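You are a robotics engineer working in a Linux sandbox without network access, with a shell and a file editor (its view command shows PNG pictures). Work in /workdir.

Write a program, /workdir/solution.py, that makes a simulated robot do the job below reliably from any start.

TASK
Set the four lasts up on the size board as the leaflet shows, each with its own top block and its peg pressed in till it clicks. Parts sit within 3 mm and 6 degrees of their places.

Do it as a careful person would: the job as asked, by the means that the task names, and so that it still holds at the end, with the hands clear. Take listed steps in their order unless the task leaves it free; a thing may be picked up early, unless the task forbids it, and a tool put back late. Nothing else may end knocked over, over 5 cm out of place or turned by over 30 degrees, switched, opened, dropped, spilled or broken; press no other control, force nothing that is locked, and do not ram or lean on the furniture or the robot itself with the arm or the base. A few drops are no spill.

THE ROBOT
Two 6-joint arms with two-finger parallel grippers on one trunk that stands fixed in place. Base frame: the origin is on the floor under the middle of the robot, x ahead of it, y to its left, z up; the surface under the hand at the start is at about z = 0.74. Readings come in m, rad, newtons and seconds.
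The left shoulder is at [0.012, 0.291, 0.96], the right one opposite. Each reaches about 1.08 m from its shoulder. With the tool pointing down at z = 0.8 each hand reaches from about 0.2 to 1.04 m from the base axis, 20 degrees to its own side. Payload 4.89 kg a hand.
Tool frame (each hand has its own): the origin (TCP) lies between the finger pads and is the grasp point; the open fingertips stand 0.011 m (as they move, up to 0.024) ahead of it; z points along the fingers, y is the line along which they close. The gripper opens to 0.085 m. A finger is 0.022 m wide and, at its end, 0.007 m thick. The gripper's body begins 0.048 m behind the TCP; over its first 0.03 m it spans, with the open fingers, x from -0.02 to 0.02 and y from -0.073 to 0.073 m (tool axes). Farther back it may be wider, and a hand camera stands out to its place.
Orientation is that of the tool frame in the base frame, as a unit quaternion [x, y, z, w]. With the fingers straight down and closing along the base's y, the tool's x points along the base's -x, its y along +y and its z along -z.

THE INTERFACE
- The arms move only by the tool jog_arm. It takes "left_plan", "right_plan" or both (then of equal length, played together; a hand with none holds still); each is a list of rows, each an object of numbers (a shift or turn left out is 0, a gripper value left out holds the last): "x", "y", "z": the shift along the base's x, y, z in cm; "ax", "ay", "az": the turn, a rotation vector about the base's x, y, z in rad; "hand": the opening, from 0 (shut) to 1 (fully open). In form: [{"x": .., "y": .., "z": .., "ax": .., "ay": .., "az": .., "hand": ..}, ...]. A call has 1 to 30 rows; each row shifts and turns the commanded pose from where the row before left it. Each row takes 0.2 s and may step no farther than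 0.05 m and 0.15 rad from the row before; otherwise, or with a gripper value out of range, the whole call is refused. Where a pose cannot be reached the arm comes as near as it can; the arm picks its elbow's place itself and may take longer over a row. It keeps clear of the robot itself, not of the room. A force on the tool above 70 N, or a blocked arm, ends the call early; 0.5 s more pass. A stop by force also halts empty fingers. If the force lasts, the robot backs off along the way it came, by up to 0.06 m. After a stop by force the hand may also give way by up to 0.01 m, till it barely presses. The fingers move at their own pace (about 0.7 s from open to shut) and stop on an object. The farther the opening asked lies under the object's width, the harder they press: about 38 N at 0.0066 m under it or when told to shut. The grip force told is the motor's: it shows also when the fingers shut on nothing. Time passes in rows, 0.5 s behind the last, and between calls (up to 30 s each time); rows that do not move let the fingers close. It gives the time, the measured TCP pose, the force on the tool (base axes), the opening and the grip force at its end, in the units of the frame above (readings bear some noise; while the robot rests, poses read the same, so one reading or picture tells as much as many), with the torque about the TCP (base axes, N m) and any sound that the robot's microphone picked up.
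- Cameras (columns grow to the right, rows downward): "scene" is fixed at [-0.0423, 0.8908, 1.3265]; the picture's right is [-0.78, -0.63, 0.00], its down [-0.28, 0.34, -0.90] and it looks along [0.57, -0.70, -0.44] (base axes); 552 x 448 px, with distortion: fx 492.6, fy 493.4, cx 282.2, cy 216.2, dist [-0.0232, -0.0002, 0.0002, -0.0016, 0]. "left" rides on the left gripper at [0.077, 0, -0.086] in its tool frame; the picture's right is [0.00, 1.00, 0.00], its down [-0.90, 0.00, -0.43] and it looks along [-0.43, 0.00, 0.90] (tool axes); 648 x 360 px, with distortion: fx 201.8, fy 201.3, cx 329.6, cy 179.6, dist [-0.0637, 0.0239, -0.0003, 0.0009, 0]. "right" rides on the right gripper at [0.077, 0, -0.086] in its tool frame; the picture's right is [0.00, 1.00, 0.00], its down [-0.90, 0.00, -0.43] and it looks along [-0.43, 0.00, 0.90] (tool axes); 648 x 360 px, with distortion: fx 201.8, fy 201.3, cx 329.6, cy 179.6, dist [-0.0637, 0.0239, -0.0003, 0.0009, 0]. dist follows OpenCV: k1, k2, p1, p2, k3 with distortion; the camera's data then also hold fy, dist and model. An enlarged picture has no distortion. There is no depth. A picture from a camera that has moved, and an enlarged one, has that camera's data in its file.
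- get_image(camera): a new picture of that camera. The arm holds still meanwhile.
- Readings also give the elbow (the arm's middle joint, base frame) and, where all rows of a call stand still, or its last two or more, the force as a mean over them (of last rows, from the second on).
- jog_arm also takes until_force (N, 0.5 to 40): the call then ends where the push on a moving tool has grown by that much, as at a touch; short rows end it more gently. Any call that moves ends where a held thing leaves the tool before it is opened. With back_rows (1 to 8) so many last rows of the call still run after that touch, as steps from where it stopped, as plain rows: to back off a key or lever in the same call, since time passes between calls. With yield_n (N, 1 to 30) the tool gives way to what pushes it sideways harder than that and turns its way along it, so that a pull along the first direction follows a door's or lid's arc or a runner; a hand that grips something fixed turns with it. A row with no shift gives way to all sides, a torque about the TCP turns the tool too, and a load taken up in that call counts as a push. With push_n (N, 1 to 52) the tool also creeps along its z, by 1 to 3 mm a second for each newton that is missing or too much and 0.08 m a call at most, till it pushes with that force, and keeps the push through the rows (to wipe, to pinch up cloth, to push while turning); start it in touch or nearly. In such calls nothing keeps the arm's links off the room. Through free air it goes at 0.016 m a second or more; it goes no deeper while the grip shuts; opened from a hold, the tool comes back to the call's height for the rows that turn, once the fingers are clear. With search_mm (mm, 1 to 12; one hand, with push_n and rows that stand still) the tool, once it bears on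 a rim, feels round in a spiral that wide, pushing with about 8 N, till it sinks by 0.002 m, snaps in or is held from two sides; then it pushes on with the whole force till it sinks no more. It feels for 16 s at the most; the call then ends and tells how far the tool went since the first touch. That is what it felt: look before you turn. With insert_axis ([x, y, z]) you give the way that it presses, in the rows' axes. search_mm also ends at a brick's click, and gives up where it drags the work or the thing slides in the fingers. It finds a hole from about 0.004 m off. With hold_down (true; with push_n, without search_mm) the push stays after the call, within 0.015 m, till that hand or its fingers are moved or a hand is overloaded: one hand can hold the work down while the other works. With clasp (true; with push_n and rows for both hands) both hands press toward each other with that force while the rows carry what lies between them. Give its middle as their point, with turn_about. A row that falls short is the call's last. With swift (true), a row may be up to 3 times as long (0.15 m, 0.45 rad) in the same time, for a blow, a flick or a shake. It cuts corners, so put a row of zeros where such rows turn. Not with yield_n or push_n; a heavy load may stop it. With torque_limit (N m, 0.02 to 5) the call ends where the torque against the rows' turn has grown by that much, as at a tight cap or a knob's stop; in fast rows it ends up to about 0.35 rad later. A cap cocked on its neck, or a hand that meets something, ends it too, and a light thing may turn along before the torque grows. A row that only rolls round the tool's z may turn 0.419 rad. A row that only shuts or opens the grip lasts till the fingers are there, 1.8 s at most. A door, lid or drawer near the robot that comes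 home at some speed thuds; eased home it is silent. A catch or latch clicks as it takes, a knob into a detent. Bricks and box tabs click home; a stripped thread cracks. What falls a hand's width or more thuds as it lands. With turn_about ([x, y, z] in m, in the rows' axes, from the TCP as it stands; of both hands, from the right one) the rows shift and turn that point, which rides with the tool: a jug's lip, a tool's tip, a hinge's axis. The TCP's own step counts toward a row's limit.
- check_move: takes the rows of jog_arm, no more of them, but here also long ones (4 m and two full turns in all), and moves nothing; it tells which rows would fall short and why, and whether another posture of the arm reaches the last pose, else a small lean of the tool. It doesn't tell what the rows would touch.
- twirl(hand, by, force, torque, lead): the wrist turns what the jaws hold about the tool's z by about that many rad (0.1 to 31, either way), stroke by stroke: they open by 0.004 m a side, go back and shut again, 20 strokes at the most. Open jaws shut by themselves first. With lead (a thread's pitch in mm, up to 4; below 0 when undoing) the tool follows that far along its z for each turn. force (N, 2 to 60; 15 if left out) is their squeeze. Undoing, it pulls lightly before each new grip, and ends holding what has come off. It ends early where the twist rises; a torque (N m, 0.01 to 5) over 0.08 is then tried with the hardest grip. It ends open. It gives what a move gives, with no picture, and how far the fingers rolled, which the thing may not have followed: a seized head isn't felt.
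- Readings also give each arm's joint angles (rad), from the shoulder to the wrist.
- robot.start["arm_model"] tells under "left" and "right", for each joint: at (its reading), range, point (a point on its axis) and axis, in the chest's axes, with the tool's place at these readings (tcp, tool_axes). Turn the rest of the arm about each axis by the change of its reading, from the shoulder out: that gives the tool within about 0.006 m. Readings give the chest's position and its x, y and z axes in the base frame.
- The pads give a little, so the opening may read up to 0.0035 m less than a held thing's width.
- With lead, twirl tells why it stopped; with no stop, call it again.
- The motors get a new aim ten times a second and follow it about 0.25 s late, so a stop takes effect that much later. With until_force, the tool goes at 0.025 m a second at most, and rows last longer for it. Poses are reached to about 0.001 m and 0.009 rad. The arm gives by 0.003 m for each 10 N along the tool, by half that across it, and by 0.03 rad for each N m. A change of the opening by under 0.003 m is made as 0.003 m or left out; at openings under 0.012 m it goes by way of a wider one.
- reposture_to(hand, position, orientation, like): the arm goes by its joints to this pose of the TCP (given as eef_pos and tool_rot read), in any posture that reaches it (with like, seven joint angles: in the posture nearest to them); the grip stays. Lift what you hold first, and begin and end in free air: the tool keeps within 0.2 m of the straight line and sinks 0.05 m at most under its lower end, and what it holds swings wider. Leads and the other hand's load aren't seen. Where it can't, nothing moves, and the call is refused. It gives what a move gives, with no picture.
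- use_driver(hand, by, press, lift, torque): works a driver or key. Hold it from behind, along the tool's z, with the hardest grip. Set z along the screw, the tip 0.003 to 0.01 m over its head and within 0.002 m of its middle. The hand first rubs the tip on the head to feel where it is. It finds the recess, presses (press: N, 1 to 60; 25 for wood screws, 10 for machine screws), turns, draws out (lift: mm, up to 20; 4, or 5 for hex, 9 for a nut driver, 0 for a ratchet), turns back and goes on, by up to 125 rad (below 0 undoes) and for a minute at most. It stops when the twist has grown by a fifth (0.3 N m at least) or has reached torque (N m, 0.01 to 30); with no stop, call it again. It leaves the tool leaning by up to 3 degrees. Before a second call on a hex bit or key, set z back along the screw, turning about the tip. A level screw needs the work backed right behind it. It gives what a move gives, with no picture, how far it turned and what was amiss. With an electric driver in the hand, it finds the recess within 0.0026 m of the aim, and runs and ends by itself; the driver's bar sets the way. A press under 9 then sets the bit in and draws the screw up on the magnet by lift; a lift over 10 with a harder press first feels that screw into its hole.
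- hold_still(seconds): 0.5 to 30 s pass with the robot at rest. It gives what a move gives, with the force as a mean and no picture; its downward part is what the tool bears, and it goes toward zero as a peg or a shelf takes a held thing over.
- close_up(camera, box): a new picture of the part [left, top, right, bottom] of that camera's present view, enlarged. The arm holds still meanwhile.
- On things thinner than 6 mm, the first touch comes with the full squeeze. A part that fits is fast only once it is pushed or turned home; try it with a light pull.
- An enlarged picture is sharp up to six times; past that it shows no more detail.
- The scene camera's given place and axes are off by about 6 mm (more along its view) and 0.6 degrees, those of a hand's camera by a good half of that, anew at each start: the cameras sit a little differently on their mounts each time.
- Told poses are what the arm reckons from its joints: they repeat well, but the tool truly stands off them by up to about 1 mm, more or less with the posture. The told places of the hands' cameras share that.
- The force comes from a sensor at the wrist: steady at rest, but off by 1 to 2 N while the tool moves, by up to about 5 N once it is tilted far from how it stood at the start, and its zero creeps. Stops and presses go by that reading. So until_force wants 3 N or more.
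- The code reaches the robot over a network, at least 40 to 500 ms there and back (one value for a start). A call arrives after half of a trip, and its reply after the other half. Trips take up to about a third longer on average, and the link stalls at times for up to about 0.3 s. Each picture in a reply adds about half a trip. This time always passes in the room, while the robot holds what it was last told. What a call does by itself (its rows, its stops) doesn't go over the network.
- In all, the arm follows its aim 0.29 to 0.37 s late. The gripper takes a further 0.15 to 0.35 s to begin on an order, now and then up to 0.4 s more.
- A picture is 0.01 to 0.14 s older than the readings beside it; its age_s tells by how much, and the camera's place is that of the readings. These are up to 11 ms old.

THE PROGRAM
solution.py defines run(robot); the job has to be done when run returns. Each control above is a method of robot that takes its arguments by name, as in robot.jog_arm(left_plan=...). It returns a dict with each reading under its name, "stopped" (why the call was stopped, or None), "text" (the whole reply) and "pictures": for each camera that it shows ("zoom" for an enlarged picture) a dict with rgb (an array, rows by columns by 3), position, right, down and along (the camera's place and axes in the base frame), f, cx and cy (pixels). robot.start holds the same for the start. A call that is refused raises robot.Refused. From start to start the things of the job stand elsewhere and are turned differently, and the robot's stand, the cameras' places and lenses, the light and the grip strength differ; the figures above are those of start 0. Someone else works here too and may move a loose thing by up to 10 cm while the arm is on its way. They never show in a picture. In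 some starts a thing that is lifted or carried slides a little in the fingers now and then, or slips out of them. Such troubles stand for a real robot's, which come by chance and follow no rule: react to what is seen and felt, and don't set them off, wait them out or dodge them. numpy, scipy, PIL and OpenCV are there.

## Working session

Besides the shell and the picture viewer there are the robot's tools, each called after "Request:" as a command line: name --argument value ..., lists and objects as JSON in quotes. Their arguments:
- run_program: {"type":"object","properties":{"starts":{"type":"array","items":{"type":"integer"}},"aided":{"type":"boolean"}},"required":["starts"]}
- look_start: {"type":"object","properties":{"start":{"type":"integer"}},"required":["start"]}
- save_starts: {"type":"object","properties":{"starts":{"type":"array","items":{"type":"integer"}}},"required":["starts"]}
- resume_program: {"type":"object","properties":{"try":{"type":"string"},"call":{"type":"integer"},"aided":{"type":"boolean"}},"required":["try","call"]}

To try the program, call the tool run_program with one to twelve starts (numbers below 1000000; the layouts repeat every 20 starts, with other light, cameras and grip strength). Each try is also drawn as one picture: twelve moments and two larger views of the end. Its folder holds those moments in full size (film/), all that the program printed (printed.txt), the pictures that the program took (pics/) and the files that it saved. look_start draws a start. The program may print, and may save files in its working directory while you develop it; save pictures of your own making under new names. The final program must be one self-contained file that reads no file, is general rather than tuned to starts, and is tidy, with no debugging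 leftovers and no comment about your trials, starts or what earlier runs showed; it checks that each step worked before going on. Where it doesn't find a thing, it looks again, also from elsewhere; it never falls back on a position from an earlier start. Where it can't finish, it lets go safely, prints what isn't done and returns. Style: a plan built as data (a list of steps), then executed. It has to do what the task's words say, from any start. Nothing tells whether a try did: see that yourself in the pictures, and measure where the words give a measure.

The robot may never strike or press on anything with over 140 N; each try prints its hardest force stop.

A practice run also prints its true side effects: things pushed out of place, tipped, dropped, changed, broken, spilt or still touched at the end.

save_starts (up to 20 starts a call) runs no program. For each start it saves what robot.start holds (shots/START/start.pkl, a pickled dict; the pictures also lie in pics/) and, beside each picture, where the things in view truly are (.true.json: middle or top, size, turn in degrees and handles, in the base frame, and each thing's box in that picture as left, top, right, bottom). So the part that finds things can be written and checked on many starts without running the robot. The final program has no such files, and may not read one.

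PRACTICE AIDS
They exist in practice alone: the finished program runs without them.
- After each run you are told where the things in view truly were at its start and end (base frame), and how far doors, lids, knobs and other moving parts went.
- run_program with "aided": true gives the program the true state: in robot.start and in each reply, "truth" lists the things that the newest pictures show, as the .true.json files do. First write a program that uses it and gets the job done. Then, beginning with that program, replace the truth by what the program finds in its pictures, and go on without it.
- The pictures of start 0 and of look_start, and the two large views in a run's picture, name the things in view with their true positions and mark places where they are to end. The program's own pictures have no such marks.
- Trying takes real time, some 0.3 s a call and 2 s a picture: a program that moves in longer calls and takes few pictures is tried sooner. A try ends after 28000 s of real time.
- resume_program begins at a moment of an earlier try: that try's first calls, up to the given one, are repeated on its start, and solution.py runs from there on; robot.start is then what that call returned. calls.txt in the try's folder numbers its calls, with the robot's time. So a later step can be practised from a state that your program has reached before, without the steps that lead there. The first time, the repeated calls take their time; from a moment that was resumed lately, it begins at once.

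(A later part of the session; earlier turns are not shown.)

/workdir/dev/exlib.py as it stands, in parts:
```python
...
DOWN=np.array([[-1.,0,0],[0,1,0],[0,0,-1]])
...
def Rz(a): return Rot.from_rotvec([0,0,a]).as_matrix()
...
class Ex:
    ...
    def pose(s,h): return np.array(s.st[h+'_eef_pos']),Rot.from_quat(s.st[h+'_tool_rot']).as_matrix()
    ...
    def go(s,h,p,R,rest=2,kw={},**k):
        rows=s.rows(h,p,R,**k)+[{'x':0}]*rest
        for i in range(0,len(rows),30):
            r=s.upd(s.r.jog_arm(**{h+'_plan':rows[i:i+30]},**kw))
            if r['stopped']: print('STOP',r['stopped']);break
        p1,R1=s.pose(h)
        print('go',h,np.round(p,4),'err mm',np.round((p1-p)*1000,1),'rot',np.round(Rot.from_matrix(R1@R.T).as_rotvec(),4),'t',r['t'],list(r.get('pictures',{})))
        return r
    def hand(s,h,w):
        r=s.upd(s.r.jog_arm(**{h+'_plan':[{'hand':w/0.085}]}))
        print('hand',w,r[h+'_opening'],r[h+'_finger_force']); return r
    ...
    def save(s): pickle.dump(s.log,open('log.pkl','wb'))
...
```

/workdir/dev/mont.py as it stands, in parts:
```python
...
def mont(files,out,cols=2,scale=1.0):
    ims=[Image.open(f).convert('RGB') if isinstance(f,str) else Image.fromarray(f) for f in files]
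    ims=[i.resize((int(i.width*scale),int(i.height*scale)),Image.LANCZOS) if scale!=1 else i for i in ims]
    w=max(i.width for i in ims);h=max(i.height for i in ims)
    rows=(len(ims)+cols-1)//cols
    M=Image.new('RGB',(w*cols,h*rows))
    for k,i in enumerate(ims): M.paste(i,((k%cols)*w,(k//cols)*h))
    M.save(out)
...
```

View /workdir/start0/pics/000_scene.png

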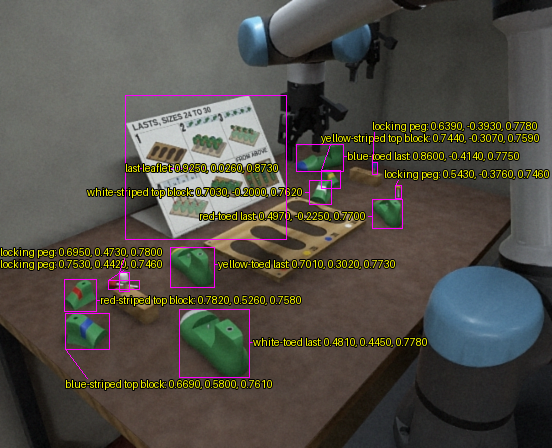

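```bash
cd /workdir && cat dev/t1.py; cat dev/tr.py; python3 -c "
import pickle
s=pickle.load(open('shots/0/start.pkl','rb'))
print(s.keys())
import json
print(json.dumps(s['arm_model'])[:3000])
"; ls shots/0 shots/0/pics; cat shots/0/pics/*scene*.true.json | head -c 1500
```

```text
import pickle,numpy as np
np.set_printoptions(suppress=True,linewidth=200)
for s in range(0,20,2):
    d=pickle.load(open(f'shots/{s}/start.pkl','rb'))
    for h in ['left','right']:
        m=d['arm_model'][h]; R=np.array(m['tool_axes']).T; p=np.array(m['tcp'])+[0,0,0.96]; q=d['pictures'][h]
        print(s,h,np.round(R.T@(q['position']-p),4),np.round(R.T@q['along'],4),np.round(R.T@q['right'],4),q['f'],q['fy'],q['cx'],q['cy'],q['rgb'].shape,m['point'][0],np.round((np.array(d[h+'_eef_pos'])-p)*1000,1))
import json,pickle,sys
for s in range(20):
    d=pickle.load(open(f'shots/{s}/start.pkl','rb'))
    T={}
    for c in ['scene','left','right']:
        for t in json.load(open(f'shots/{s}/pics/000_{c}.true.json'))['things']:
            T[(t['name'],tuple(t['centre']))]=t
    print(s,'L',d['left_eef_pos'],'R',d['right_eef_pos'],'cam',d['pictures']['scene']['position'],d['chest position'], len(T))
    o=[]
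    for t in T.values():
        n=t['name'].replace('-toed last','L').replace('-striped top block','B').replace('locking peg','P%d'%round(t['size'][2]*1000)).replace('last leaflet','leaf')
        o.append(f"{n}({t['centre'][0]:.2f},{t['centre'][1]:.2f},{t['yaw']:.0f}"+(f",t{t['tilt']}" if t['tilt'] else '')+")")
    print('   ',' '.join(o), min(t['foot_top_z'][0] for t in T.values() if 'last' in t['name']))
dict_keys(['stopped', 'text', 't', 'left_eef_pos', 'left_tool_rot', 'left_contact_force', 'left_wrist_torque', 'left_opening', 'left_finger_force', 'left_joint angles', 'left_elbow', 'right_eef_pos', 'right_tool_rot', 'right_contact_force', 'right_wrist_torque', 'right_opening', 'right_finger_force', 'right_joint angles', 'right_elbow', 'chest position', 'chest axes', 'pictures', 'arm_model'])
{"left": {"at": [0.35814, 0.25988, 0.0, 1.66871, 1.92841, 1.5708, 0.35849], "range": [[-2.96706, 2.96706], [-1.65806, 1.95477], [0.0, 0.0], [0.03491, 2.86234], [-1.15192, 4.76475], [-2.96706, 2.96706], [-3.05433, 3.05433]], "point": [[0.06, 0.42, 0.0], [0.0116, 0.2908, 0.0], [0.0116, 0.2908, 0.0], [0.1599, 0.3752, 0.4107], [0.5037, 0.2465, 0.2734], [0.4592, 0.1275, 0.2734], [0.5529, 0.0925, 0.1734]], "axis": [[0.0, 0.0, -1.0], [0.3505, 0.9366, 0.0], [0.0, 0.0, 0.0], [0.3505, 0.9366, 0.0], [-0.3505, -0.9366, 0.0], [0.9366, -0.3505, -0.0002], [0.0002, 0.0, 1.0]], "slides": [false, false, false, false, false, false, false], "tcp": [0.5528, 0.0925, 0.0314], "tool_axes": [[-1.0, -0.0005, 0.0002], [-0.0005, 1.0, 0.0], [-0.0002, 0.0, -1.0]]}, "right": {"at": [-0.1103, 0.29915, 0.0, 1.40848, 1.70885, 1.57341, -0.111], "range": [[-2.96706, 2.96706], [-1.65806, 1.95477], [0.0, 0.0], [0.03491, 2.86234], [-1.15192, 4.76475], [-2.96706, 2.96706], [-3.05433, 3.05433]], "point": [[0.06, -0.42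, 0.0], [0.0752, -0.2828, 0.0], [0.0752, -0.2828, 0.0], [0.1853, -0.4268, 0.4061], [0.5712, -0.4696, 0.3526], [0.5852, -0.3433, 0.3526], [0.6847, -0.3546, 0.2528]], "axis": [[0.0, 0.0, 1.0], [0.1101, 0.9939, 0.0], [0.0, 0.0, 0.0], [0.1101, 0.9939, 0.0], [-0.1101, -0.9939, 0.0], [-0.9939, 0.1101, -0.0012], [0.0009, -0.0026, -1.0]], "slides": [false, false, false, false, false, false, false], "tcp": [0.6848, -0.355, 0.1107], "tool_axes": [[-1.0, -0.0008, -0.0009], [-0.0008, 1.0, -0.0026], [0.0009, -0.0026, -1.0]]}}
shots/0:
pics
start.pkl

shots/0/pics:
000_left.json
000_left.png
000_left.true.json
000_right.json
000_right.png
000_right.true.json
000_scene.json
000_scene.png
000_scene.true.json
{"time_s": 0.0, "things": [{"name": "red-toed last", "centre": [0.497, -0.225, 0.77], "size": [0.15, 0.059, 0.06], "yaw": -43.0, "tilt": 0, "foot_top_z": [0.74, 0.8], "box": [372, 199, 402, 228]}, {"name": "red-striped top block", "centre": [0.782, 0.526, 0.758], "size": [0.048, 0.042, 0.035], "yaw": 90.0, "tilt": 0, "foot_top_z": [0.74, 0.775], "box": [64, 279, 96, 311]}, {"name": "yellow-toed last", "centre": [0.701, 0.302, 0.773], "size": [0.163, 0.064, 0.065], "yaw": -17.0, "tilt": 0, "foot_top_z": [0.74, 0.805], "box": [170, 247, 214, 287]}, {"name": "yellow-striped top block", "centre": [0.744, -0.307, 0.759], "size": [0.052, 0.045, 0.038], "yaw": 172.0, "tilt": 0, "foot_top_z": [0.74, 0.778], "box": [321, 170, 340, 188]}, {"name": "blue-toed last", "centre": [0.86, -0.414, 0.775], "size": [0.176, 0.069, 0.07], "yaw": 65.0, "tilt": 0, "foot_top_z": [0.74, 0.81], "box": [296, 144, 343, 171]}, {"name": "blue-striped top block", "centre": [0.669, 0.58, 0.761], "size": [0.057, 0.049, 0.041], "yaw": -154.0, "tilt": 0, "foot_top_z": [0.74, 0.781], "box": [65, 313, 109, 349]}, {"name":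 "white-toed last", "centre": [0.481, 0.445, 0.778], "size": [0.189, 0.074, 0.076], "yaw": -14.0, "tilt": 0, "foot_top_z": [0.74, 0.816], "box": [179, 309, 249, 377]}, {"name": "white-striped top block", "centre": [0.703, -0.2, 0.762], "size": [0.061, 0.053, 0.044], "yaw": 105.0, "tilt": 0, "foot_top_z": [0.74, 0.784], "box": [309, 180, 331, 204]}, {"name": "locking peg", "centre": [0.753, 0.442,
```

```bash
cd /workdir && ls runs/005_start0 runs/005_start0/pics | head -80; ls pics | head -40; cat dev/mont.py; cat solution.py | head -60
```

```text
runs/005_start0:
calls.txt
film
film.png
log.pkl
pics
printed.txt
solution.py

runs/005_start0/pics:
000_left.json
000_left.png
000_right.json
000_right.png
000_scene.json
000_scene.png
002_zoom.json
002_zoom.png
004_zoom.json
004_zoom.png
007_zoom.json
007_zoom.png
009_zoom.json
009_zoom.png
011_zoom.json
011_zoom.png
014_zoom.json
014_zoom.png
016_zoom.json
016_zoom.png
018_zoom.json
018_zoom.png
021_zoom.json
021_zoom.png
023_zoom.json
023_zoom.png
025_zoom.json
025_zoom.png
026_zoom.json
026_zoom.png
027_zoom.json
027_zoom.png
029_zoom.json
029_zoom.png
030_zoom.json
030_zoom.png
031_zoom.json
031_zoom.png
032_zoom.json
032_zoom.png
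037_zoom.json
037_zoom.png
039_zoom.json
039_zoom.png
042_zoom.json
042_zoom.png
044_zoom.json
044_zoom.png
047_zoom.json
047_zoom.png
049_zoom.json
049_zoom.png
052_zoom.json
052_zoom.png
054_zoom.json
054_zoom.png
057_zoom.json
057_zoom.png
060_zoom.json
060_zoom.png
062_zoom.json
062_zoom.png
065_zoom.json
065_zoom.png
070_zoom.json
070_zoom.png
073_zoom.json
073_zoom.png
075_zoom.json
075_zoom.png
a.png
b.png
c.png
import sys
from PIL import Image
def mont(files,out,cols=2,scale=1.0):
    ims=[Image.open(f).convert('RGB') if isinstance(f,str) else Image.fromarray(f) for f in files]
    ims=[i.resize((int(i.width*scale),int(i.height*scale)),Image.LANCZOS) if scale!=1 else i for i in ims]
    w=max(i.width for i in ims);h=max(i.height for i in ims)
    rows=(len(ims)+cols-1)//cols
    M=Image.new('RGB',(w*cols,h*rows))
    for k,i in enumerate(ims): M.paste(i,((k%cols)*w,(k//cols)*h))
    M.save(out)
if __name__=='__main__':
    mont(sys.argv[4:],sys.argv[1],int(sys.argv[2]),float(sys.argv[3]))
import numpy as np, pickle, json
from scipy.spatial.transform import Rotation as Rot
DOWN=np.array([[-1.,0,0],[0,1,0],[0,0,-1]])
CAM_P=np.array([0.077,0,-0.086]); 
def Rz(a): return Rot.from_rotvec([0,0,a]).as_matrix()
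def Ry(a): return Rot.from_rotvec([0,a,0]).as_matrix()
def Rx(a): return Rot.from_rotvec([a,0,0]).as_matrix()
CAM_R=np.array([[0,-0.9033,-0.4291],[1,0,0],[0,-0.4291,0.9033]])
class Ex:
    def __init__(s,robot):
        s.r=robot; s.st=dict(robot.start); s.log=[]; s.n=0
    def upd(s,r):
        s.st.update(r); return r
    def pose(s,h): return np.array(s.st[h+'_eef_pos']),Rot.from_quat(s.st[h+'_tool_rot']).as_matrix()
    def rows(s,h,p,R,step=0.045,turn=0.14,hand=None):
        p0,R0=s.pose(h); d=np.array(p)-p0; w=Rot.from_matrix(R@R0.T).as_rotvec()
        n=max(1,int(np.ceil(max(np.linalg.norm(d)/step,np.linalg.norm(w)/turn))))
        row=dict(zip(['x','y','z','ax','ay','az'],[float(v) for v in np.r_[d*100/n,w/n]]))
        if hand is not None: row['hand']=hand
        return [dict(row) for _ in range(n)]
    def go(s,h,p,R,rest=2,kw={},**k):
        rows=s.rows(h,p,R,**k)+[{'x':0}]*rest
        for i in range(0,len(rows),30):
            r=s.upd(s.r.jog_arm(**{h+'_plan':rows[i:i+30]},**kw))
            if r['stopped']: print('STOP',r['stopped']);break
        p1,R1=s.pose(h)
        print('go',h,np.round(p,4),'err mm',np.round((p1-p)*1000,1),'rot',np.round(Rot.from_matrix(R1@R.T).as_rotvec(),4),'t',r['t'],list(r.get('pictures',{})))
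        return r
    def hand(s,h,w):
        r=s.upd(s.r.jog_arm(**{h+'_plan':[{'hand':w/0.085}]}))
        print('hand',w,r[h+'_opening'],r[h+'_finger_force']); return r
    def snap(s,h,target,half,tag=''):
        p,R=s.pose(h); c=p+R@CAM_P; X=(R@CAM_R).T@(np.array(target)-c)
        u=324+201.8*X[0]/X[2]; v=180+201.8*X[1]/X[2]; hv=max(30,201.8*half/X[2]); hu=hv*1.8
        u=np.clip(u,hu,648-hu); v=np.clip(v,hv,360-hv)
        r=s.r.close_up(camera=h,box=[int(max(0,u-hu)),int(max(0,v-hv)),int(min(648,u+hu)),int(min(360,v+hv))])
        s.log.append(dict(tag=tag,h=h,p=p,R=R,pic=r['pictures']['zoom'],target=target,st={k:v for k,v in s.st.items() if k.startswith(h)}))
    def full(s,h,tag=''):
        r=s.r.get_image(camera=h)
        p,R=s.pose(h if h!='scene' else 'left')
        s.log.append(dict(tag=tag,h=h,p=p,R=R,pic=r['pictures'][h],st={k:v for k,v in s.st.items() if k.startswith(h)}))
        return r
    def view(s,h,target,yaw,pitch,dist):
        R=Rz(yaw)@Ry(pitch)@DOWN
        a=R@CAM_R[:,2]
        c=np.array(target)-a*dist
        return s.go(h,c-R@CAM_P,R)
    def save(s): pickle.dump(s.log,open('log.pkl','wb'))
def thing(robot,name):
    return [t for t in robot.start['truth'] if t['name'].startswith(name)][0]
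def view2(e,h,target,yaw,pitch,dist,du=0,dv=0):
    R=Rz(yaw)@Ry(pitch)@DOWN
    a=R@CAM_R@np.array([du,dv,1.]); a/=np.linalg.norm(a)
    c=np.array(target)-a*dist
    return e.go(h,c-R@CAM_P,R,rest=3)
def run(robot):
    e=Ex(robot); h='left'
    p0,R0=e.pose(h); tot=np.zeros(3)
    for d in [(0,0,0),(0,3,0),(0,0,0),(0,3,0),(0,0,-3),(0.03,0,0),(0.03,0,0),(0.03,0,0),(0,0,0.05),(0,0,0.05),(-2,-2,2)]:
        r=e.upd(robot.jog_arm(left_plan=[dict(x=d[0],y=d[1],z=d[2])])); tot+=np.array(d)/100
```

```bash
cd /workdir && python3 dev/tr.py
```

```text
0 L [0.5529, 0.0928, 0.9914] R [0.6851, -0.3546, 1.0706] cam [-0.0423  0.8908  1.3265] [0.0, 0.0002, 0.9599] 13
    redL(0.50,-0.23,-43) redB(0.78,0.53,90) yellowL(0.70,0.30,-17) yellowB(0.74,-0.31,172) blueL(0.86,-0.41,65) blueB(0.67,0.58,-154) whiteL(0.48,0.45,-14) whiteB(0.70,-0.20,105) P60(0.75,0.44,-85,t83) P63(0.54,-0.38,119,t84) P66(0.64,-0.39,-90) P69(0.69,0.47,-90) leaf(0.93,0.03,-92) 0.74
1 L [0.5602, 0.0291, 1.0809] R [0.412, -0.4363, 1.0552] cam [ 0.191  -1.026   1.0952] [0.0001, -0.0, 0.9599] 13
    redL(0.35,-0.42,-116) redB(0.43,0.45,10) yellowL(0.62,0.17,16) yellowB(0.82,-0.47,116) blueL(0.52,-0.30,-5) blueB(0.74,0.42,58) whiteL(0.40,0.24,-148) whiteB(0.72,-0.40,-156) P60(0.84,0.33,-96,t83) P63(0.62,-0.40,-48,t84) P66(0.59,-0.49,-90) P69(0.65,0.37,-90) leaf(0.84,-0.07,-87) 0.74
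2 L [0.5502, 0.1062, 1.0441] R [0.6207, -0.4329, 1.0637] cam [-0.0787  0.6895  1.2917] [-0.0, 0.0001, 0.9599] 13
    redL(0.67,-0.28,-6) redB(0.88,0.38,3) yellowL(0.47,0.28,8) yellowB(0.69,-0.18,17) blueL(0.48,-0.18,11) blueB(0.85,0.29,95) whiteL(0.56,0.39,8) whiteB(0.73,-0.39,160) P60(0.71,0.50,9,t83) P63(0.56,-0.45,48,t84) P66(0.59,-0.39,-90) P69(0.65,0.47,-90) leaf(0.85,-0.00,-89) 0.74
3 L [0.6652, 0.1384, 1.0135] R [0.6193, -0.3593, 1.0138] cam [ 0.0981 -0.7165  1.3356] [0.0001, -0.0001, 0.96] 13
    redL(0.80,-0.27,136) redB(0.79,0.41,44) yellowL(0.51,0.34,2) yellowB(0.65,-0.43,-150) blueL(0.49,-0.22,-167) blueB(0.61,0.62,85) whiteL(0.60,0.43,-2) whiteB(0.67,-0.24,-5) P60(0.50,0.52,163,t83) P63(0.52,-0.38,162,t84) P66(0.59,-0.34,-90) P69(0.65,0.52,-90) leaf(0.87,0.07,-90) 0.74
4 L [0.5318, 0.178, 1.0621] R [0.54, -0.2992, 1.045] cam [0.2801 1.0926 1.1458] [-0.0, -0.0001, 0.9601] 13
    redL(0.51,-0.23,-12) redB(0.71,0.63,80) yellowL(0.48,0.33,177) yellowB(0.73,-0.37,-46) blueL(0.61,-0.13,-179) blueB(0.71,0.35,-127) whiteL(0.69,0.45,2) whiteB(0.55,-0.45,21) P60(0.54,0.47,70,t83) P63(0.76,-0.19,75,t84) P66(0.59,-0.34,-90) P69(0.65,0.52,-90) leaf(0.88,0.10,-90) 0.74
5 L [0.5466, 0.1249, 0.9821] R [0.6551, -0.4415, 0.9786] cam [0.0077 0.9234 1.1678] [-0.0, -0.0, 0.9603] 13
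    redL(0.43,-0.35,-92) redB(0.62,0.57,-84) yellowL(0.53,0.33,-1) yellowB(0.73,-0.40,-76) blueL(0.56,-0.20,-6) blueB(0.74,0.35,44) whiteL(0.47,0.49,119) whiteB(0.56,-0.48,-48) P60(0.66,0.32,-145,t83) P63(0.69,-0.14,-168,t84) P66(0.59,-0.39,-90) P69(0.65,0.47,-90) leaf(0.87,0.05,-93) 0.74
6 L [0.5577, 0.0534, 1.0573] R [0.5907, -0.5436, 1.0218] cam [ 0.2297 -0.9006  1.2281] [-0.0003, 0.0, 0.9599] 13
    redL(0.52,-0.44,84) redB(0.82,0.23,-102) yellowL(0.59,0.23,5) yellowB(0.75,-0.40,-111) blueL(0.58,-0.26,-172) blueB(0.88,0.33,-40) whiteL(0.58,0.39,130) whiteB(0.73,-0.30,100) P60(0.77,0.12,7,t83) P63(0.62,-0.37,-102,t84) P66(0.64,-0.44,-90) P69(0.69,0.42,-90) leaf(0.90,-0.06,-87) 0.74
7 L [0.5568, 0.0603, 1.0696] R [0.5698, -0.3849, 1.0169] cam [0.0161 0.729  1.1836] [0.0001, -0.0001, 0.9599] 13
    redL(0.65,-0.30,4) redB(0.89,0.30,-85) yellowL(0.48,0.23,5) yellowB(0.72,-0.39,-11) blueL(0.47,-0.26,-4) blueB(0.80,0.44,-106) whiteL(0.59,0.34,-8) whiteB(0.81,-0.30,-161) P60(0.81,0.28,64,t83) P63(0.55,-0.39,-58,t84) P66(0.59,-0.44,-90) P69(0.65,0.42,-90) leaf(0.84,-0.01,-90) 0.74
8 L [0.5548, 0.0782, 1.0367] R [0.4645, -0.3913, 0.9982] cam [0.0805 1.1421 1.2743] [-0.0, -0.0, 0.9599] 12
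    redL(0.69,-0.35,159) redB(0.83,0.03,-43) yellowL(0.70,0.25,-6) yellowB(0.94,-0.43,-158) blueL(0.68,-0.25,0) blueB(0.84,0.20,-96) whiteL(0.91,0.36,-102) whiteB(0.92,-0.30,141) P60(0.56,0.40,13,t83) P63(0.85,-0.42,-9,t84) P66(0.69,-0.44,-90) P69(0.74,0.42,-90) 0.74
9 L [0.5483, 0.1174, 1.0649] R [0.483, -0.366, 1.0616] cam [-0.0735  1.1747  1.1666] [-0.0, -0.0001, 0.96] 12
    redL(0.72,-0.31,0) redB(0.66,0.57,-58) yellowL(0.74,0.29,168) yellowB(0.71,-0.46,-146) blueL(0.69,-0.21,6) blueB(0.92,0.49,39) whiteL(0.67,0.43,-17) whiteB(0.95,-0.19,-72) P60(0.83,0.47,-72,t83) P63(0.60,-0.31,-121,t84) P66(0.74,-0.39,-90) P69(0.80,0.47,-90) 0.74
10 L [0.7047, 0.2155, 0.9897] R [0.6105, -0.2156, 1.0066] cam [ 0.1051 -0.6624  1.245 ] [0.0, 0.0001, 0.96] 13
    redL(0.71,-0.20,33) redB(0.70,0.36,-82) yellowL(0.95,0.45,-39) yellowB(1.00,-0.16,87) blueL(0.87,-0.25,-87) blueB(0.79,0.43,128) whiteL(0.50,0.35,146) whiteB(0.66,-0.38,-159) P60(0.62,0.62,-169,t83) P63(0.66,-0.10,-132,t84) P66(0.74,-0.34,-90) P69(0.80,0.52,-90) leaf(0.99,0.13,-91) 0.74
11 L [0.5933, 0.2033, 1.0741] R [0.6404, -0.4343, 1.0519] cam [ 0.3418 -0.8475  1.2664] [-0.0001, -0.0001, 0.9601] 13
    redL(0.46,-0.23,-146) redB(0.89,0.43,-9) yellowL(0.61,0.33,162) yellowB(0.61,-0.38,121) blueL(0.88,-0.22,-32) blueB(0.89,0.51,-39) whiteL(0.68,0.45,-1) whiteB(0.86,-0.36,19) P60(0.74,0.62,31,t83) P63(0.58,-0.26,-177,t84) P66(0.69,-0.34,-90) P69(0.74,0.52,-90) leaf(0.93,0.11,-91) 0.74
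12 L [0.5962, 0.1146, 0.9895] R [0.5735, -0.4175, 1.0405] cam [0.194  0.9739 1.1883] [-0.0001, 0.0002, 0.9601] 13
    redL(0.45,-0.35,-84) redB(0.63,0.40,-96) yellowL(0.59,0.28,1) yellowB(0.64,-0.19,-153) blueL(0.49,-0.20,173) blueB(0.89,0.30,1) whiteL(0.38,0.39,122) whiteB(0.82,-0.34,-44) P60(0.61,0.51,-104,t83) P63(0.75,-0.44,-80,t84) P66(0.59,-0.39,-90) P69(0.65,0.47,-90) leaf(0.84,0.04,-92) 0.74
13 L [0.5277, 0.1886, 1.0277] R [0.609, -0.3968, 1.0116] cam [ 0.0392 -0.6418  1.3298] [0.0, 0.0001, 0.9599] 12
    redL(0.47,-0.31,26) redB(0.83,0.59,-169) yellowL(0.69,0.33,-2) yellowB(0.95,-0.24,62) blueL(0.67,-0.16,-16) blueB(0.83,0.04,-80) whiteL(0.59,0.45,-8) whiteB(0.82,-0.20,-115) P60(0.82,0.51,110,t83) P63(0.81,-0.28,158,t84) P66(0.69,-0.34,-90) P69(0.74,0.52,-90) 0.74
14 L [0.6441, 0.0609, 1.0046] R [0.5145, -0.4561, 1.0062] cam [0.1019 0.9242 1.2745] [0.0001, -0.0003, 0.9598] 13
    redL(0.53,-0.37,3) redB(0.71,0.53,113) yellowL(0.58,0.23,17) yellowB(0.50,-0.50,141) blueL(0.51,-0.27,171) blueB(0.82,0.41,-41) whiteL(0.54,0.35,-5) whiteB(0.83,-0.27,-30) P60(0.55,0.44,-2,t83) P63(0.79,-0.49,27,t84) P66(0.59,-0.44,-90) P69(0.65,0.42,-90) leaf(0.85,0.01,-82) 0.74
15 L [0.5568, 0.0611, 1.0613] R [0.6699, -0.4436, 1.0173] cam [ 0.145  -0.9353  1.1134] [-0.0001, 0.0, 0.9598] 12
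    redL(0.56,-0.33,-10) redB(0.67,0.27,137) yellowL(0.75,0.57,15) yellowB(0.75,-0.33,12) blueL(0.74,-0.20,7) blueB(0.77,0.29,-177) whiteL(0.51,0.31,-153) whiteB(0.81,-0.48,-154) P60(0.85,0.30,-25,t83) P63(0.60,-0.48,-143,t84) P66(0.69,-0.39,-90) P69(0.74,0.47,-90) 0.74
16 L [0.5541, 0.0848, 1.0316] R [0.5211, -0.3718, 1.0697] cam [-0.0198 -0.7598  1.2904] [0.0001, -0.0001, 0.96] 13
    redL(0.59,-0.54,-144) redB(0.89,0.34,128) yellowL(0.58,0.23,2) yellowB(0.91,-0.39,-58) blueL(0.41,-0.24,-164) blueB(0.80,0.43,8) whiteL(0.65,0.34,-7) whiteB(0.85,-0.31,4) P60(0.76,0.20,-94,t83) P63(0.65,-0.39,-78,t84) P66(0.64,-0.44,-90) P69(0.69,0.42,-90) leaf(0.92,-0.00,-92) 0.74
17 L [0.5501, 0.1046, 1.0382] R [0.5114, -0.3955, 1.0276] cam [0.4429 0.8857 1.2076] [-0.0001, -0.0002, 0.96] 13
    redL(0.50,-0.35,2) redB(0.59,0.27,162) yellowL(0.45,0.30,-110) yellowB(0.66,-0.35,-161) blueL(0.53,-0.25,-178) blueB(0.84,0.27,-93) whiteL(0.82,0.40,1) whiteB(0.77,-0.34,108) P60(0.70,0.27,-104,t83) P63(0.71,-0.45,-33,t84) P66(0.59,-0.44,-90) P69(0.65,0.42,-90) leaf(0.85,-0.01,-96) 0.74
18 L [0.6343, 0.1595, 0.9944] R [0.5361, -0.294, 1.0836] cam [0.043  0.8973 1.0769] [-0.0, -0.0001, 0.9599] 13
    redL(0.48,-0.20,-3) redB(0.73,0.20,109) yellowL(0.52,0.29,175) yellowB(0.70,-0.26,125) blueL(0.58,-0.49,-156) blueB(0.69,0.29,-109) whiteL(0.47,0.47,120) whiteB(0.84,-0.28,-54) P60(0.82,0.42,-134,t83) P63(0.46,-0.35,-152,t84) P66(0.59,-0.39,-90) P69(0.65,0.47,-90) leaf(0.88,0.06,-89) 0.74
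19 L [0.5508, 0.1047, 0.9898] R [0.4834, -0.4636, 1.0292] cam [-0.0141  1.1429  1.5113] [-0.0002, -0.0001, 0.9599] 13
    redL(0.82,-0.55,-41) redB(0.73,0.30,125) yellowL(0.70,0.19,8) yellowB(0.74,-0.40,115) blueL(0.68,-0.29,-18) blueB(0.52,0.24,175) whiteL(0.65,0.47,-19) whiteB(0.90,-0.33,-57) P60(0.83,0.24,3,t83) P63(0.51,-0.38,-40,t84) P66(0.64,-0.49,-90) P69(0.69,0.37,-90) leaf(0.93,-0.06,-90) 0.74
```

```bash
cd /workdir && python3 dev/mont.py pics/a.png 3 0.75 runs/005_start0/pics/0{02,07,11,16,21,25,30,37,42,47,52,57}_zoom.png
```

```text
(no output)
```

View /workdir/pics/a.png

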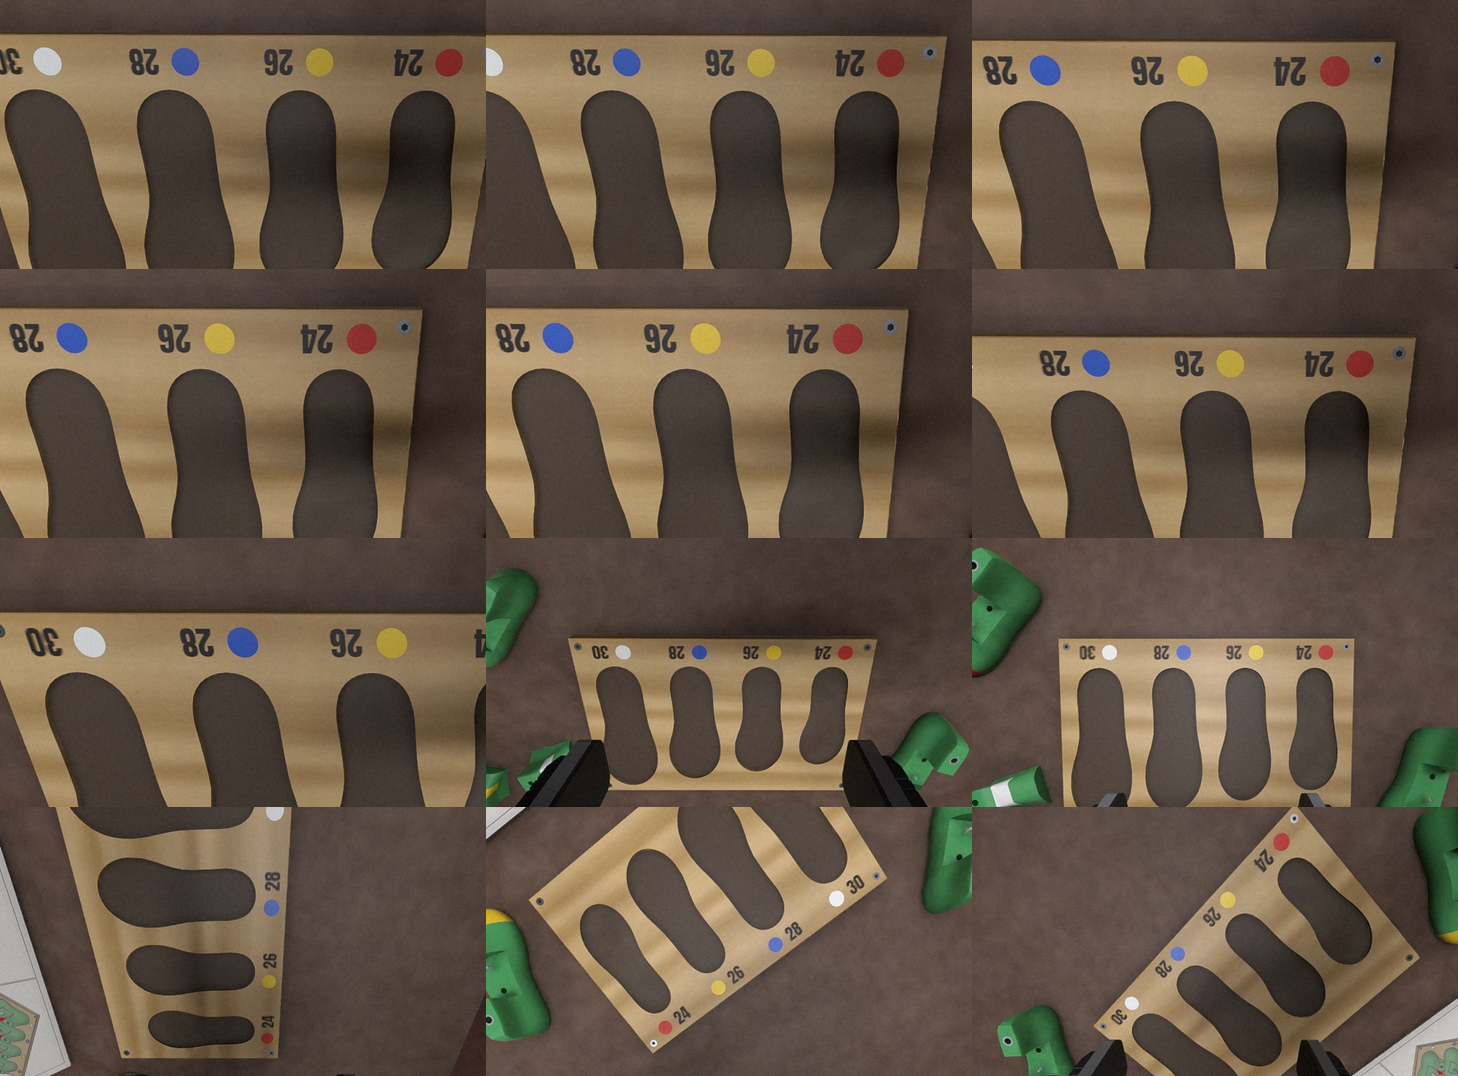

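View /workdir/start0/pics/000_left.png

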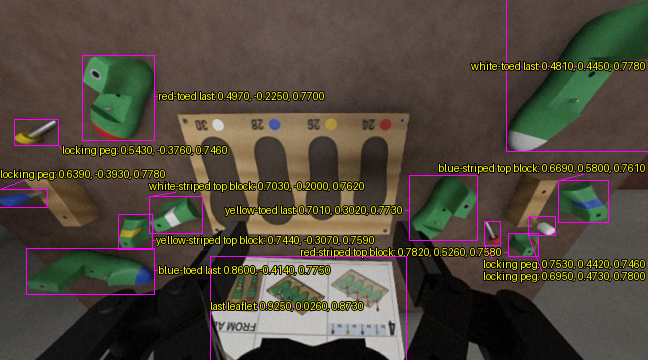

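```bash
cd /workdir && python3 -c "
import pickle
L=pickle.load(open('runs/003_start0/log.pkl','rb'))
print([(i,l['tag']) for i,l in enumerate(L)])
import sys; sys.path.insert(0,'dev')
from mont import mont
mont([L[i]['pic']['rgb'] for i in range(0,len(L),max(1,len(L)//12))][:12],'pics/a.png',3,0.75)
"
```

```text
[(0, 'full'), (1, 'last'), (2, 'last'), (3, 'last'), (4, 'last'), (5, 'last'), (6, 'last'), (7, 'last'), (8, 'last'), (9, 'last'), (10, 'last'), (11, 'last'), (12, 'last'), (13, 'last'), (14, 'last'), (15, 'last'), (16, 'block'), (17, 'block'), (18, 'block'), (19, 'block'), (20, 'block'), (21, 'block'), (22, 'block'), (23, 'block'), (24, 'block'), (25, 'block'), (26, 'block'), (27, 'peg'), (28, 'peg'), (29, 'peg'), (30, 'peg'), (31, 'peg'), (32, 'board'), (33, 'board'), (34, 'board'), (35, 'board'), (36, 'board'), (37, 'board')]
```

View /workdir/pics/a.png

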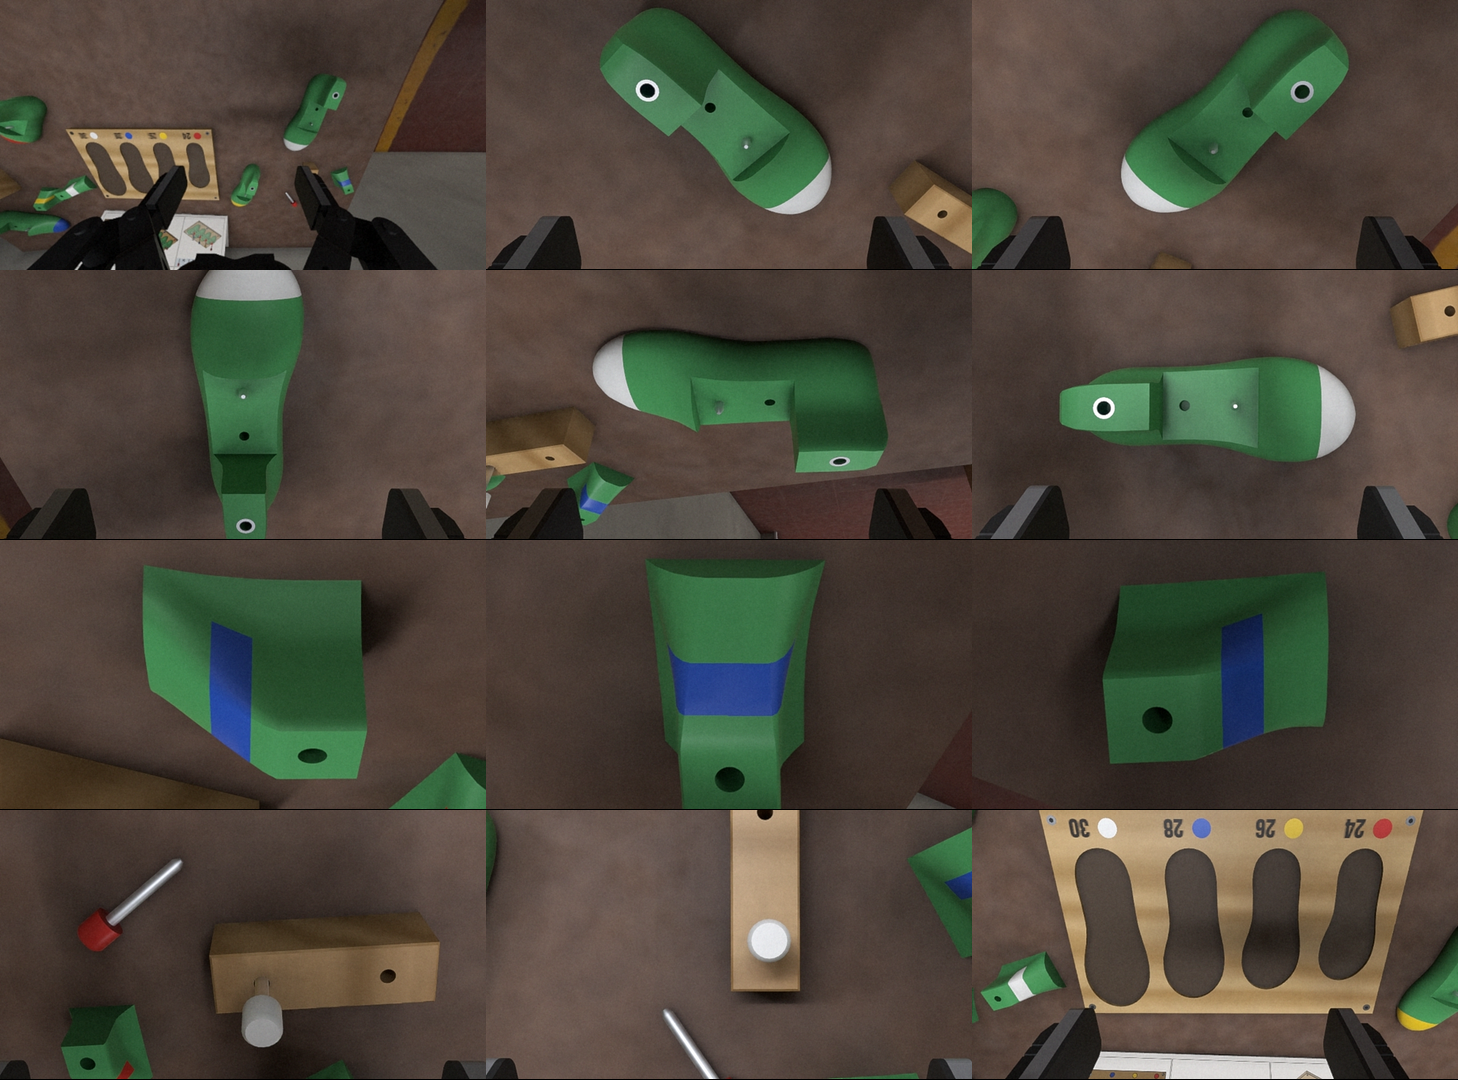

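```bash
cd /workdir && mv src/b_shape.py src/b1_shape.py && cat > solution.py <<'EOF'
import numpy as np, pickle
exec(open('/workdir/dev/exlib.py').read()) if False else None
EOF
cat dev/exlib.py > solution.py && cat >> solution.py <<'EOF'

def run(robot):
    e=Ex(robot); h='left'
    sc=robot.start['pictures']['scene']
    C=np.array(sc['position']); A=np.array([sc['right'],sc['down'],sc['along']])
    P=np.array([0.55,0.52,1.0])
    def shot(tag):
        X=A@(P+[0,0,0.1]-C); u=sc['cx']+sc['f']*X[0]/X[2]; v=sc['cy']+sc['f']*X[1]/X[2]; hv=sc['f']*0.15/X[2]; hu=hv*552/448
        r=robot.close_up(camera='scene',box=[max(0,u-hu),max(0,v-hv),min(552,u+hu),min(448,v+hv)])
        p,R=e.pose(h)
        e.log.append(dict(tag=tag,p=p,R=R,pic=r['pictures']['zoom'],w=e.st['left_opening']))
    P=np.array([0.55,0.50,0.90])
    az=np.arctan2(*(C-P)[[1,0]])
    print('az',az)
    for yaw in [az-np.pi, az-np.pi/2, az]:
        r=e.go(h,P,Rz(yaw)@DOWN)
        print(r['text'][:600])
        for w in ([0.085,0.042,0.016,0.0] if yaw!=az-np.pi/2 else [0.085,0.016]):
            e.hand(h,w); shot('w%.3f'%w)
            if yaw==az: 
                r=robot.close_up(camera=h,box=[0,0,648,360]); p,R=e.pose(h)
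                e.log.append(dict(tag='own',p=p,R=R,pic=r['pictures']['zoom'],w=e.st['left_opening']))
    e.save()
EOF
```

```text
(no output)
```

Request:
run_program --starts '[4]' --aided true

```text
start 4: the program ran to its end; ended at 31 s after 27 calls; force stops 0; side effects: none; picture: runs/006_start4/film.png
truly, at the start (base frame, m): red-toed last middle [0.506, -0.231, 0.77], turned -12.0 degrees; red-striped top block middle [0.707, 0.633, 0.758], turned 80.0 degrees; yellow-toed last middle [0.485, 0.326, 0.773], turned 177.0 degrees; yellow-striped top block middle [0.727, -0.374, 0.759], turned -46.0 degrees; blue-toed last middle [0.606, -0.126, 0.775], turned -179.0 degrees; blue-striped top block middle [0.708, 0.346, 0.761], turned -127.0 degrees; white-toed last middle [0.69, 0.449, 0.778], turned 2.0 degrees; white-striped top block middle [0.546, -0.449, 0.762], turned 21.0 degrees; locking peg middle [0.54, 0.466, 0.746], turned 70.0 degrees; locking peg middle [0.763, -0.189, 0.746], turned 75.0 degrees; locking peg middle [0.589, -0.343, 0.778], turned -90.0 degrees; locking peg middle [0.645, 0.523, 0.78], turned -90.0 degrees; last leaflet middle [0.876, 0.1, 0.873], turned -90.0 degrees
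truly, at the end (base frame, m): red-toed last middle [0.506, -0.231, 0.77], turned -12.0 degrees; red-striped top block middle [0.707, 0.633, 0.758], turned 80.0 degrees; yellow-toed last middle [0.485, 0.326, 0.773], turned 177.0 degrees; yellow-striped top block middle [0.727, -0.374, 0.759], turned -46.0 degrees; blue-toed last middle [0.606, -0.126, 0.775], turned -179.0 degrees; blue-striped top block middle [0.708, 0.346, 0.761], turned -127.0 degrees; white-toed last middle [0.69, 0.449, 0.778], turned 2.0 degrees; white-striped top block middle [0.546, -0.449, 0.762], turned 21.0 degrees; locking peg middle [0.54, 0.466, 0.746], turned 70.0 degrees; locking peg middle [0.763, -0.189, 0.746], turned 75.0 degrees; locking peg middle [0.589, -0.343, 0.778], turned -90.0 degrees; locking peg middle [0.645, 0.523, 0.78], turned -90.0 degrees
az 1.9981736831535764
go left [0.55 0.5  0.9 ] err mm [-0.6  0.   0.3] rot [0.0022 0.0034 0.0001] t 3.0 []
t: 3.0
left_eef_pos: [0.5494, 0.5, 0.9003]
left_tool_rot: [0.541, 0.841, 0.0, -0.002]
left_contact_force: [0.5, 0.0, 0.0]
left_mean force: [0.27, 0.67, -0.52]
left_wrist_torque: [0.0, 0.06, -0.02]
left_opening: 0.0852
left_finger_force: 0.0
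left_joint angles: [-0.435, 0.155, 0.0, 2.065, 2.22, 1.574, -1.578]
left_elbow: [0.1232, 0.4411, 1.38]
right_eef_pos: [0.5401, -0.299, 1.045]
right_tool_rot: [0.0, 1.0, 0.0, 0.0]
right_contact_force: [-0.6, 0.4, -0.2]
right_mean force: [-0.32, 0.14, -0.2]
right_wrist_torque: [-0.06, -0.09, -0.01]
right_opening: 0.0852
right_finger_force: 0.1
right_joint ang
hand 0.085 0.0852 0.0
hand 0.042 0.0417 0.1
hand 0.016 0.0156 0.1
hand 0.0 0.0 35.4
go left [0.55 0.5  0.9 ] err mm [0.2 0.4 0.4] rot [ 0.0043 -0.0011 -0.0044] t 13.5 []
t: 13.5
left_eef_pos: [0.5502, 0.5004, 0.9004]
left_tool_rot: [-0.21, 0.978, 0.002, 0.001]
left_contact_force: [0.0, 0.1, -0.1]
left_mean force: [0.09, -0.15, -0.11]
left_wrist_torque: [-0.02, 0.02, -0.01]
left_opening: 0.0
left_finger_force: 36.3
left_joint angles: [-0.433, 0.157, 0.0, 2.065, 2.222, 1.574, -0.01]
left_elbow: [0.1229, 0.442, 1.3801]
right_eef_pos: [0.54, -0.2991, 1.045]
right_tool_rot: [0.0, 1.0, 0.0, 0.0]
right_contact_force: [-0.3, 0.9, -0.1]
right_mean force: [-0.5, 0.83, 0.05]
right_wrist_torque: [-0.13, -0.05, 0.0]
right_opening: 0.0852
right_finger_force: 0.1
right_joint
hand 0.085 0.0852 0.1
hand 0.016 0.0156 0.0
go left [0.55 0.5  0.9 ] err mm [0.6 0.3 0.5] rot [ 0.0017 -0.0011  0.0074] t 21.8 []
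t: 21.8
left_eef_pos: [0.5506, 0.5003, 0.9005]
left_tool_rot: [0.843, -0.538, 0.0, -0.001]
left_contact_force: [-0.1, -0.2, -0.3]
left_mean force: [-0.12, -0.07, -0.3]
left_wrist_torque: [0.02, 0.01, -0.01]
left_opening: 0.0156
left_finger_force: 0.0
left_joint angles: [-0.435, 0.157, 0.0, 2.063, 2.224, 1.573, 1.571]
left_elbow: [0.1229, 0.442, 1.3801]
right_eef_pos: [0.54, -0.2991, 1.045]
right_tool_rot: [0.0, 1.0, 0.0, 0.0]
right_contact_force: [-0.2, 0.3, 0.3]
right_mean force: [-0.26, 0.49, 0.26]
right_wrist_torque: [-0.06, -0.01, 0.0]
right_opening: 0.0852
right_finger_force: 0.1
right_jo
hand 0.085 0.0852 0.0
hand 0.042 0.042 0.0
hand 0.016 0.016 0.0
hand 0.0 0.0 36.4
```

```bash
cd /workdir && python3 -c "
import pickle,numpy as np
L=pickle.load(open('runs/006_start4/log.pkl','rb'))
import sys; sys.path.insert(0,'dev')
from mont import mont
g=lambda im:(255*(im/255.)**0.45).astype(np.uint8)
S=[l for l in L if l['tag']!='own']
mont([g(S[i]['pic']['rgb']) for i in (0,1,2,4,5,6)],'pics/a.png',3,1.0)
mont([g(l['pic']['rgb']) for l in L if l['tag']=='own'],'pics/b.png',2,1.0)
"
```

```text
(no output)
```

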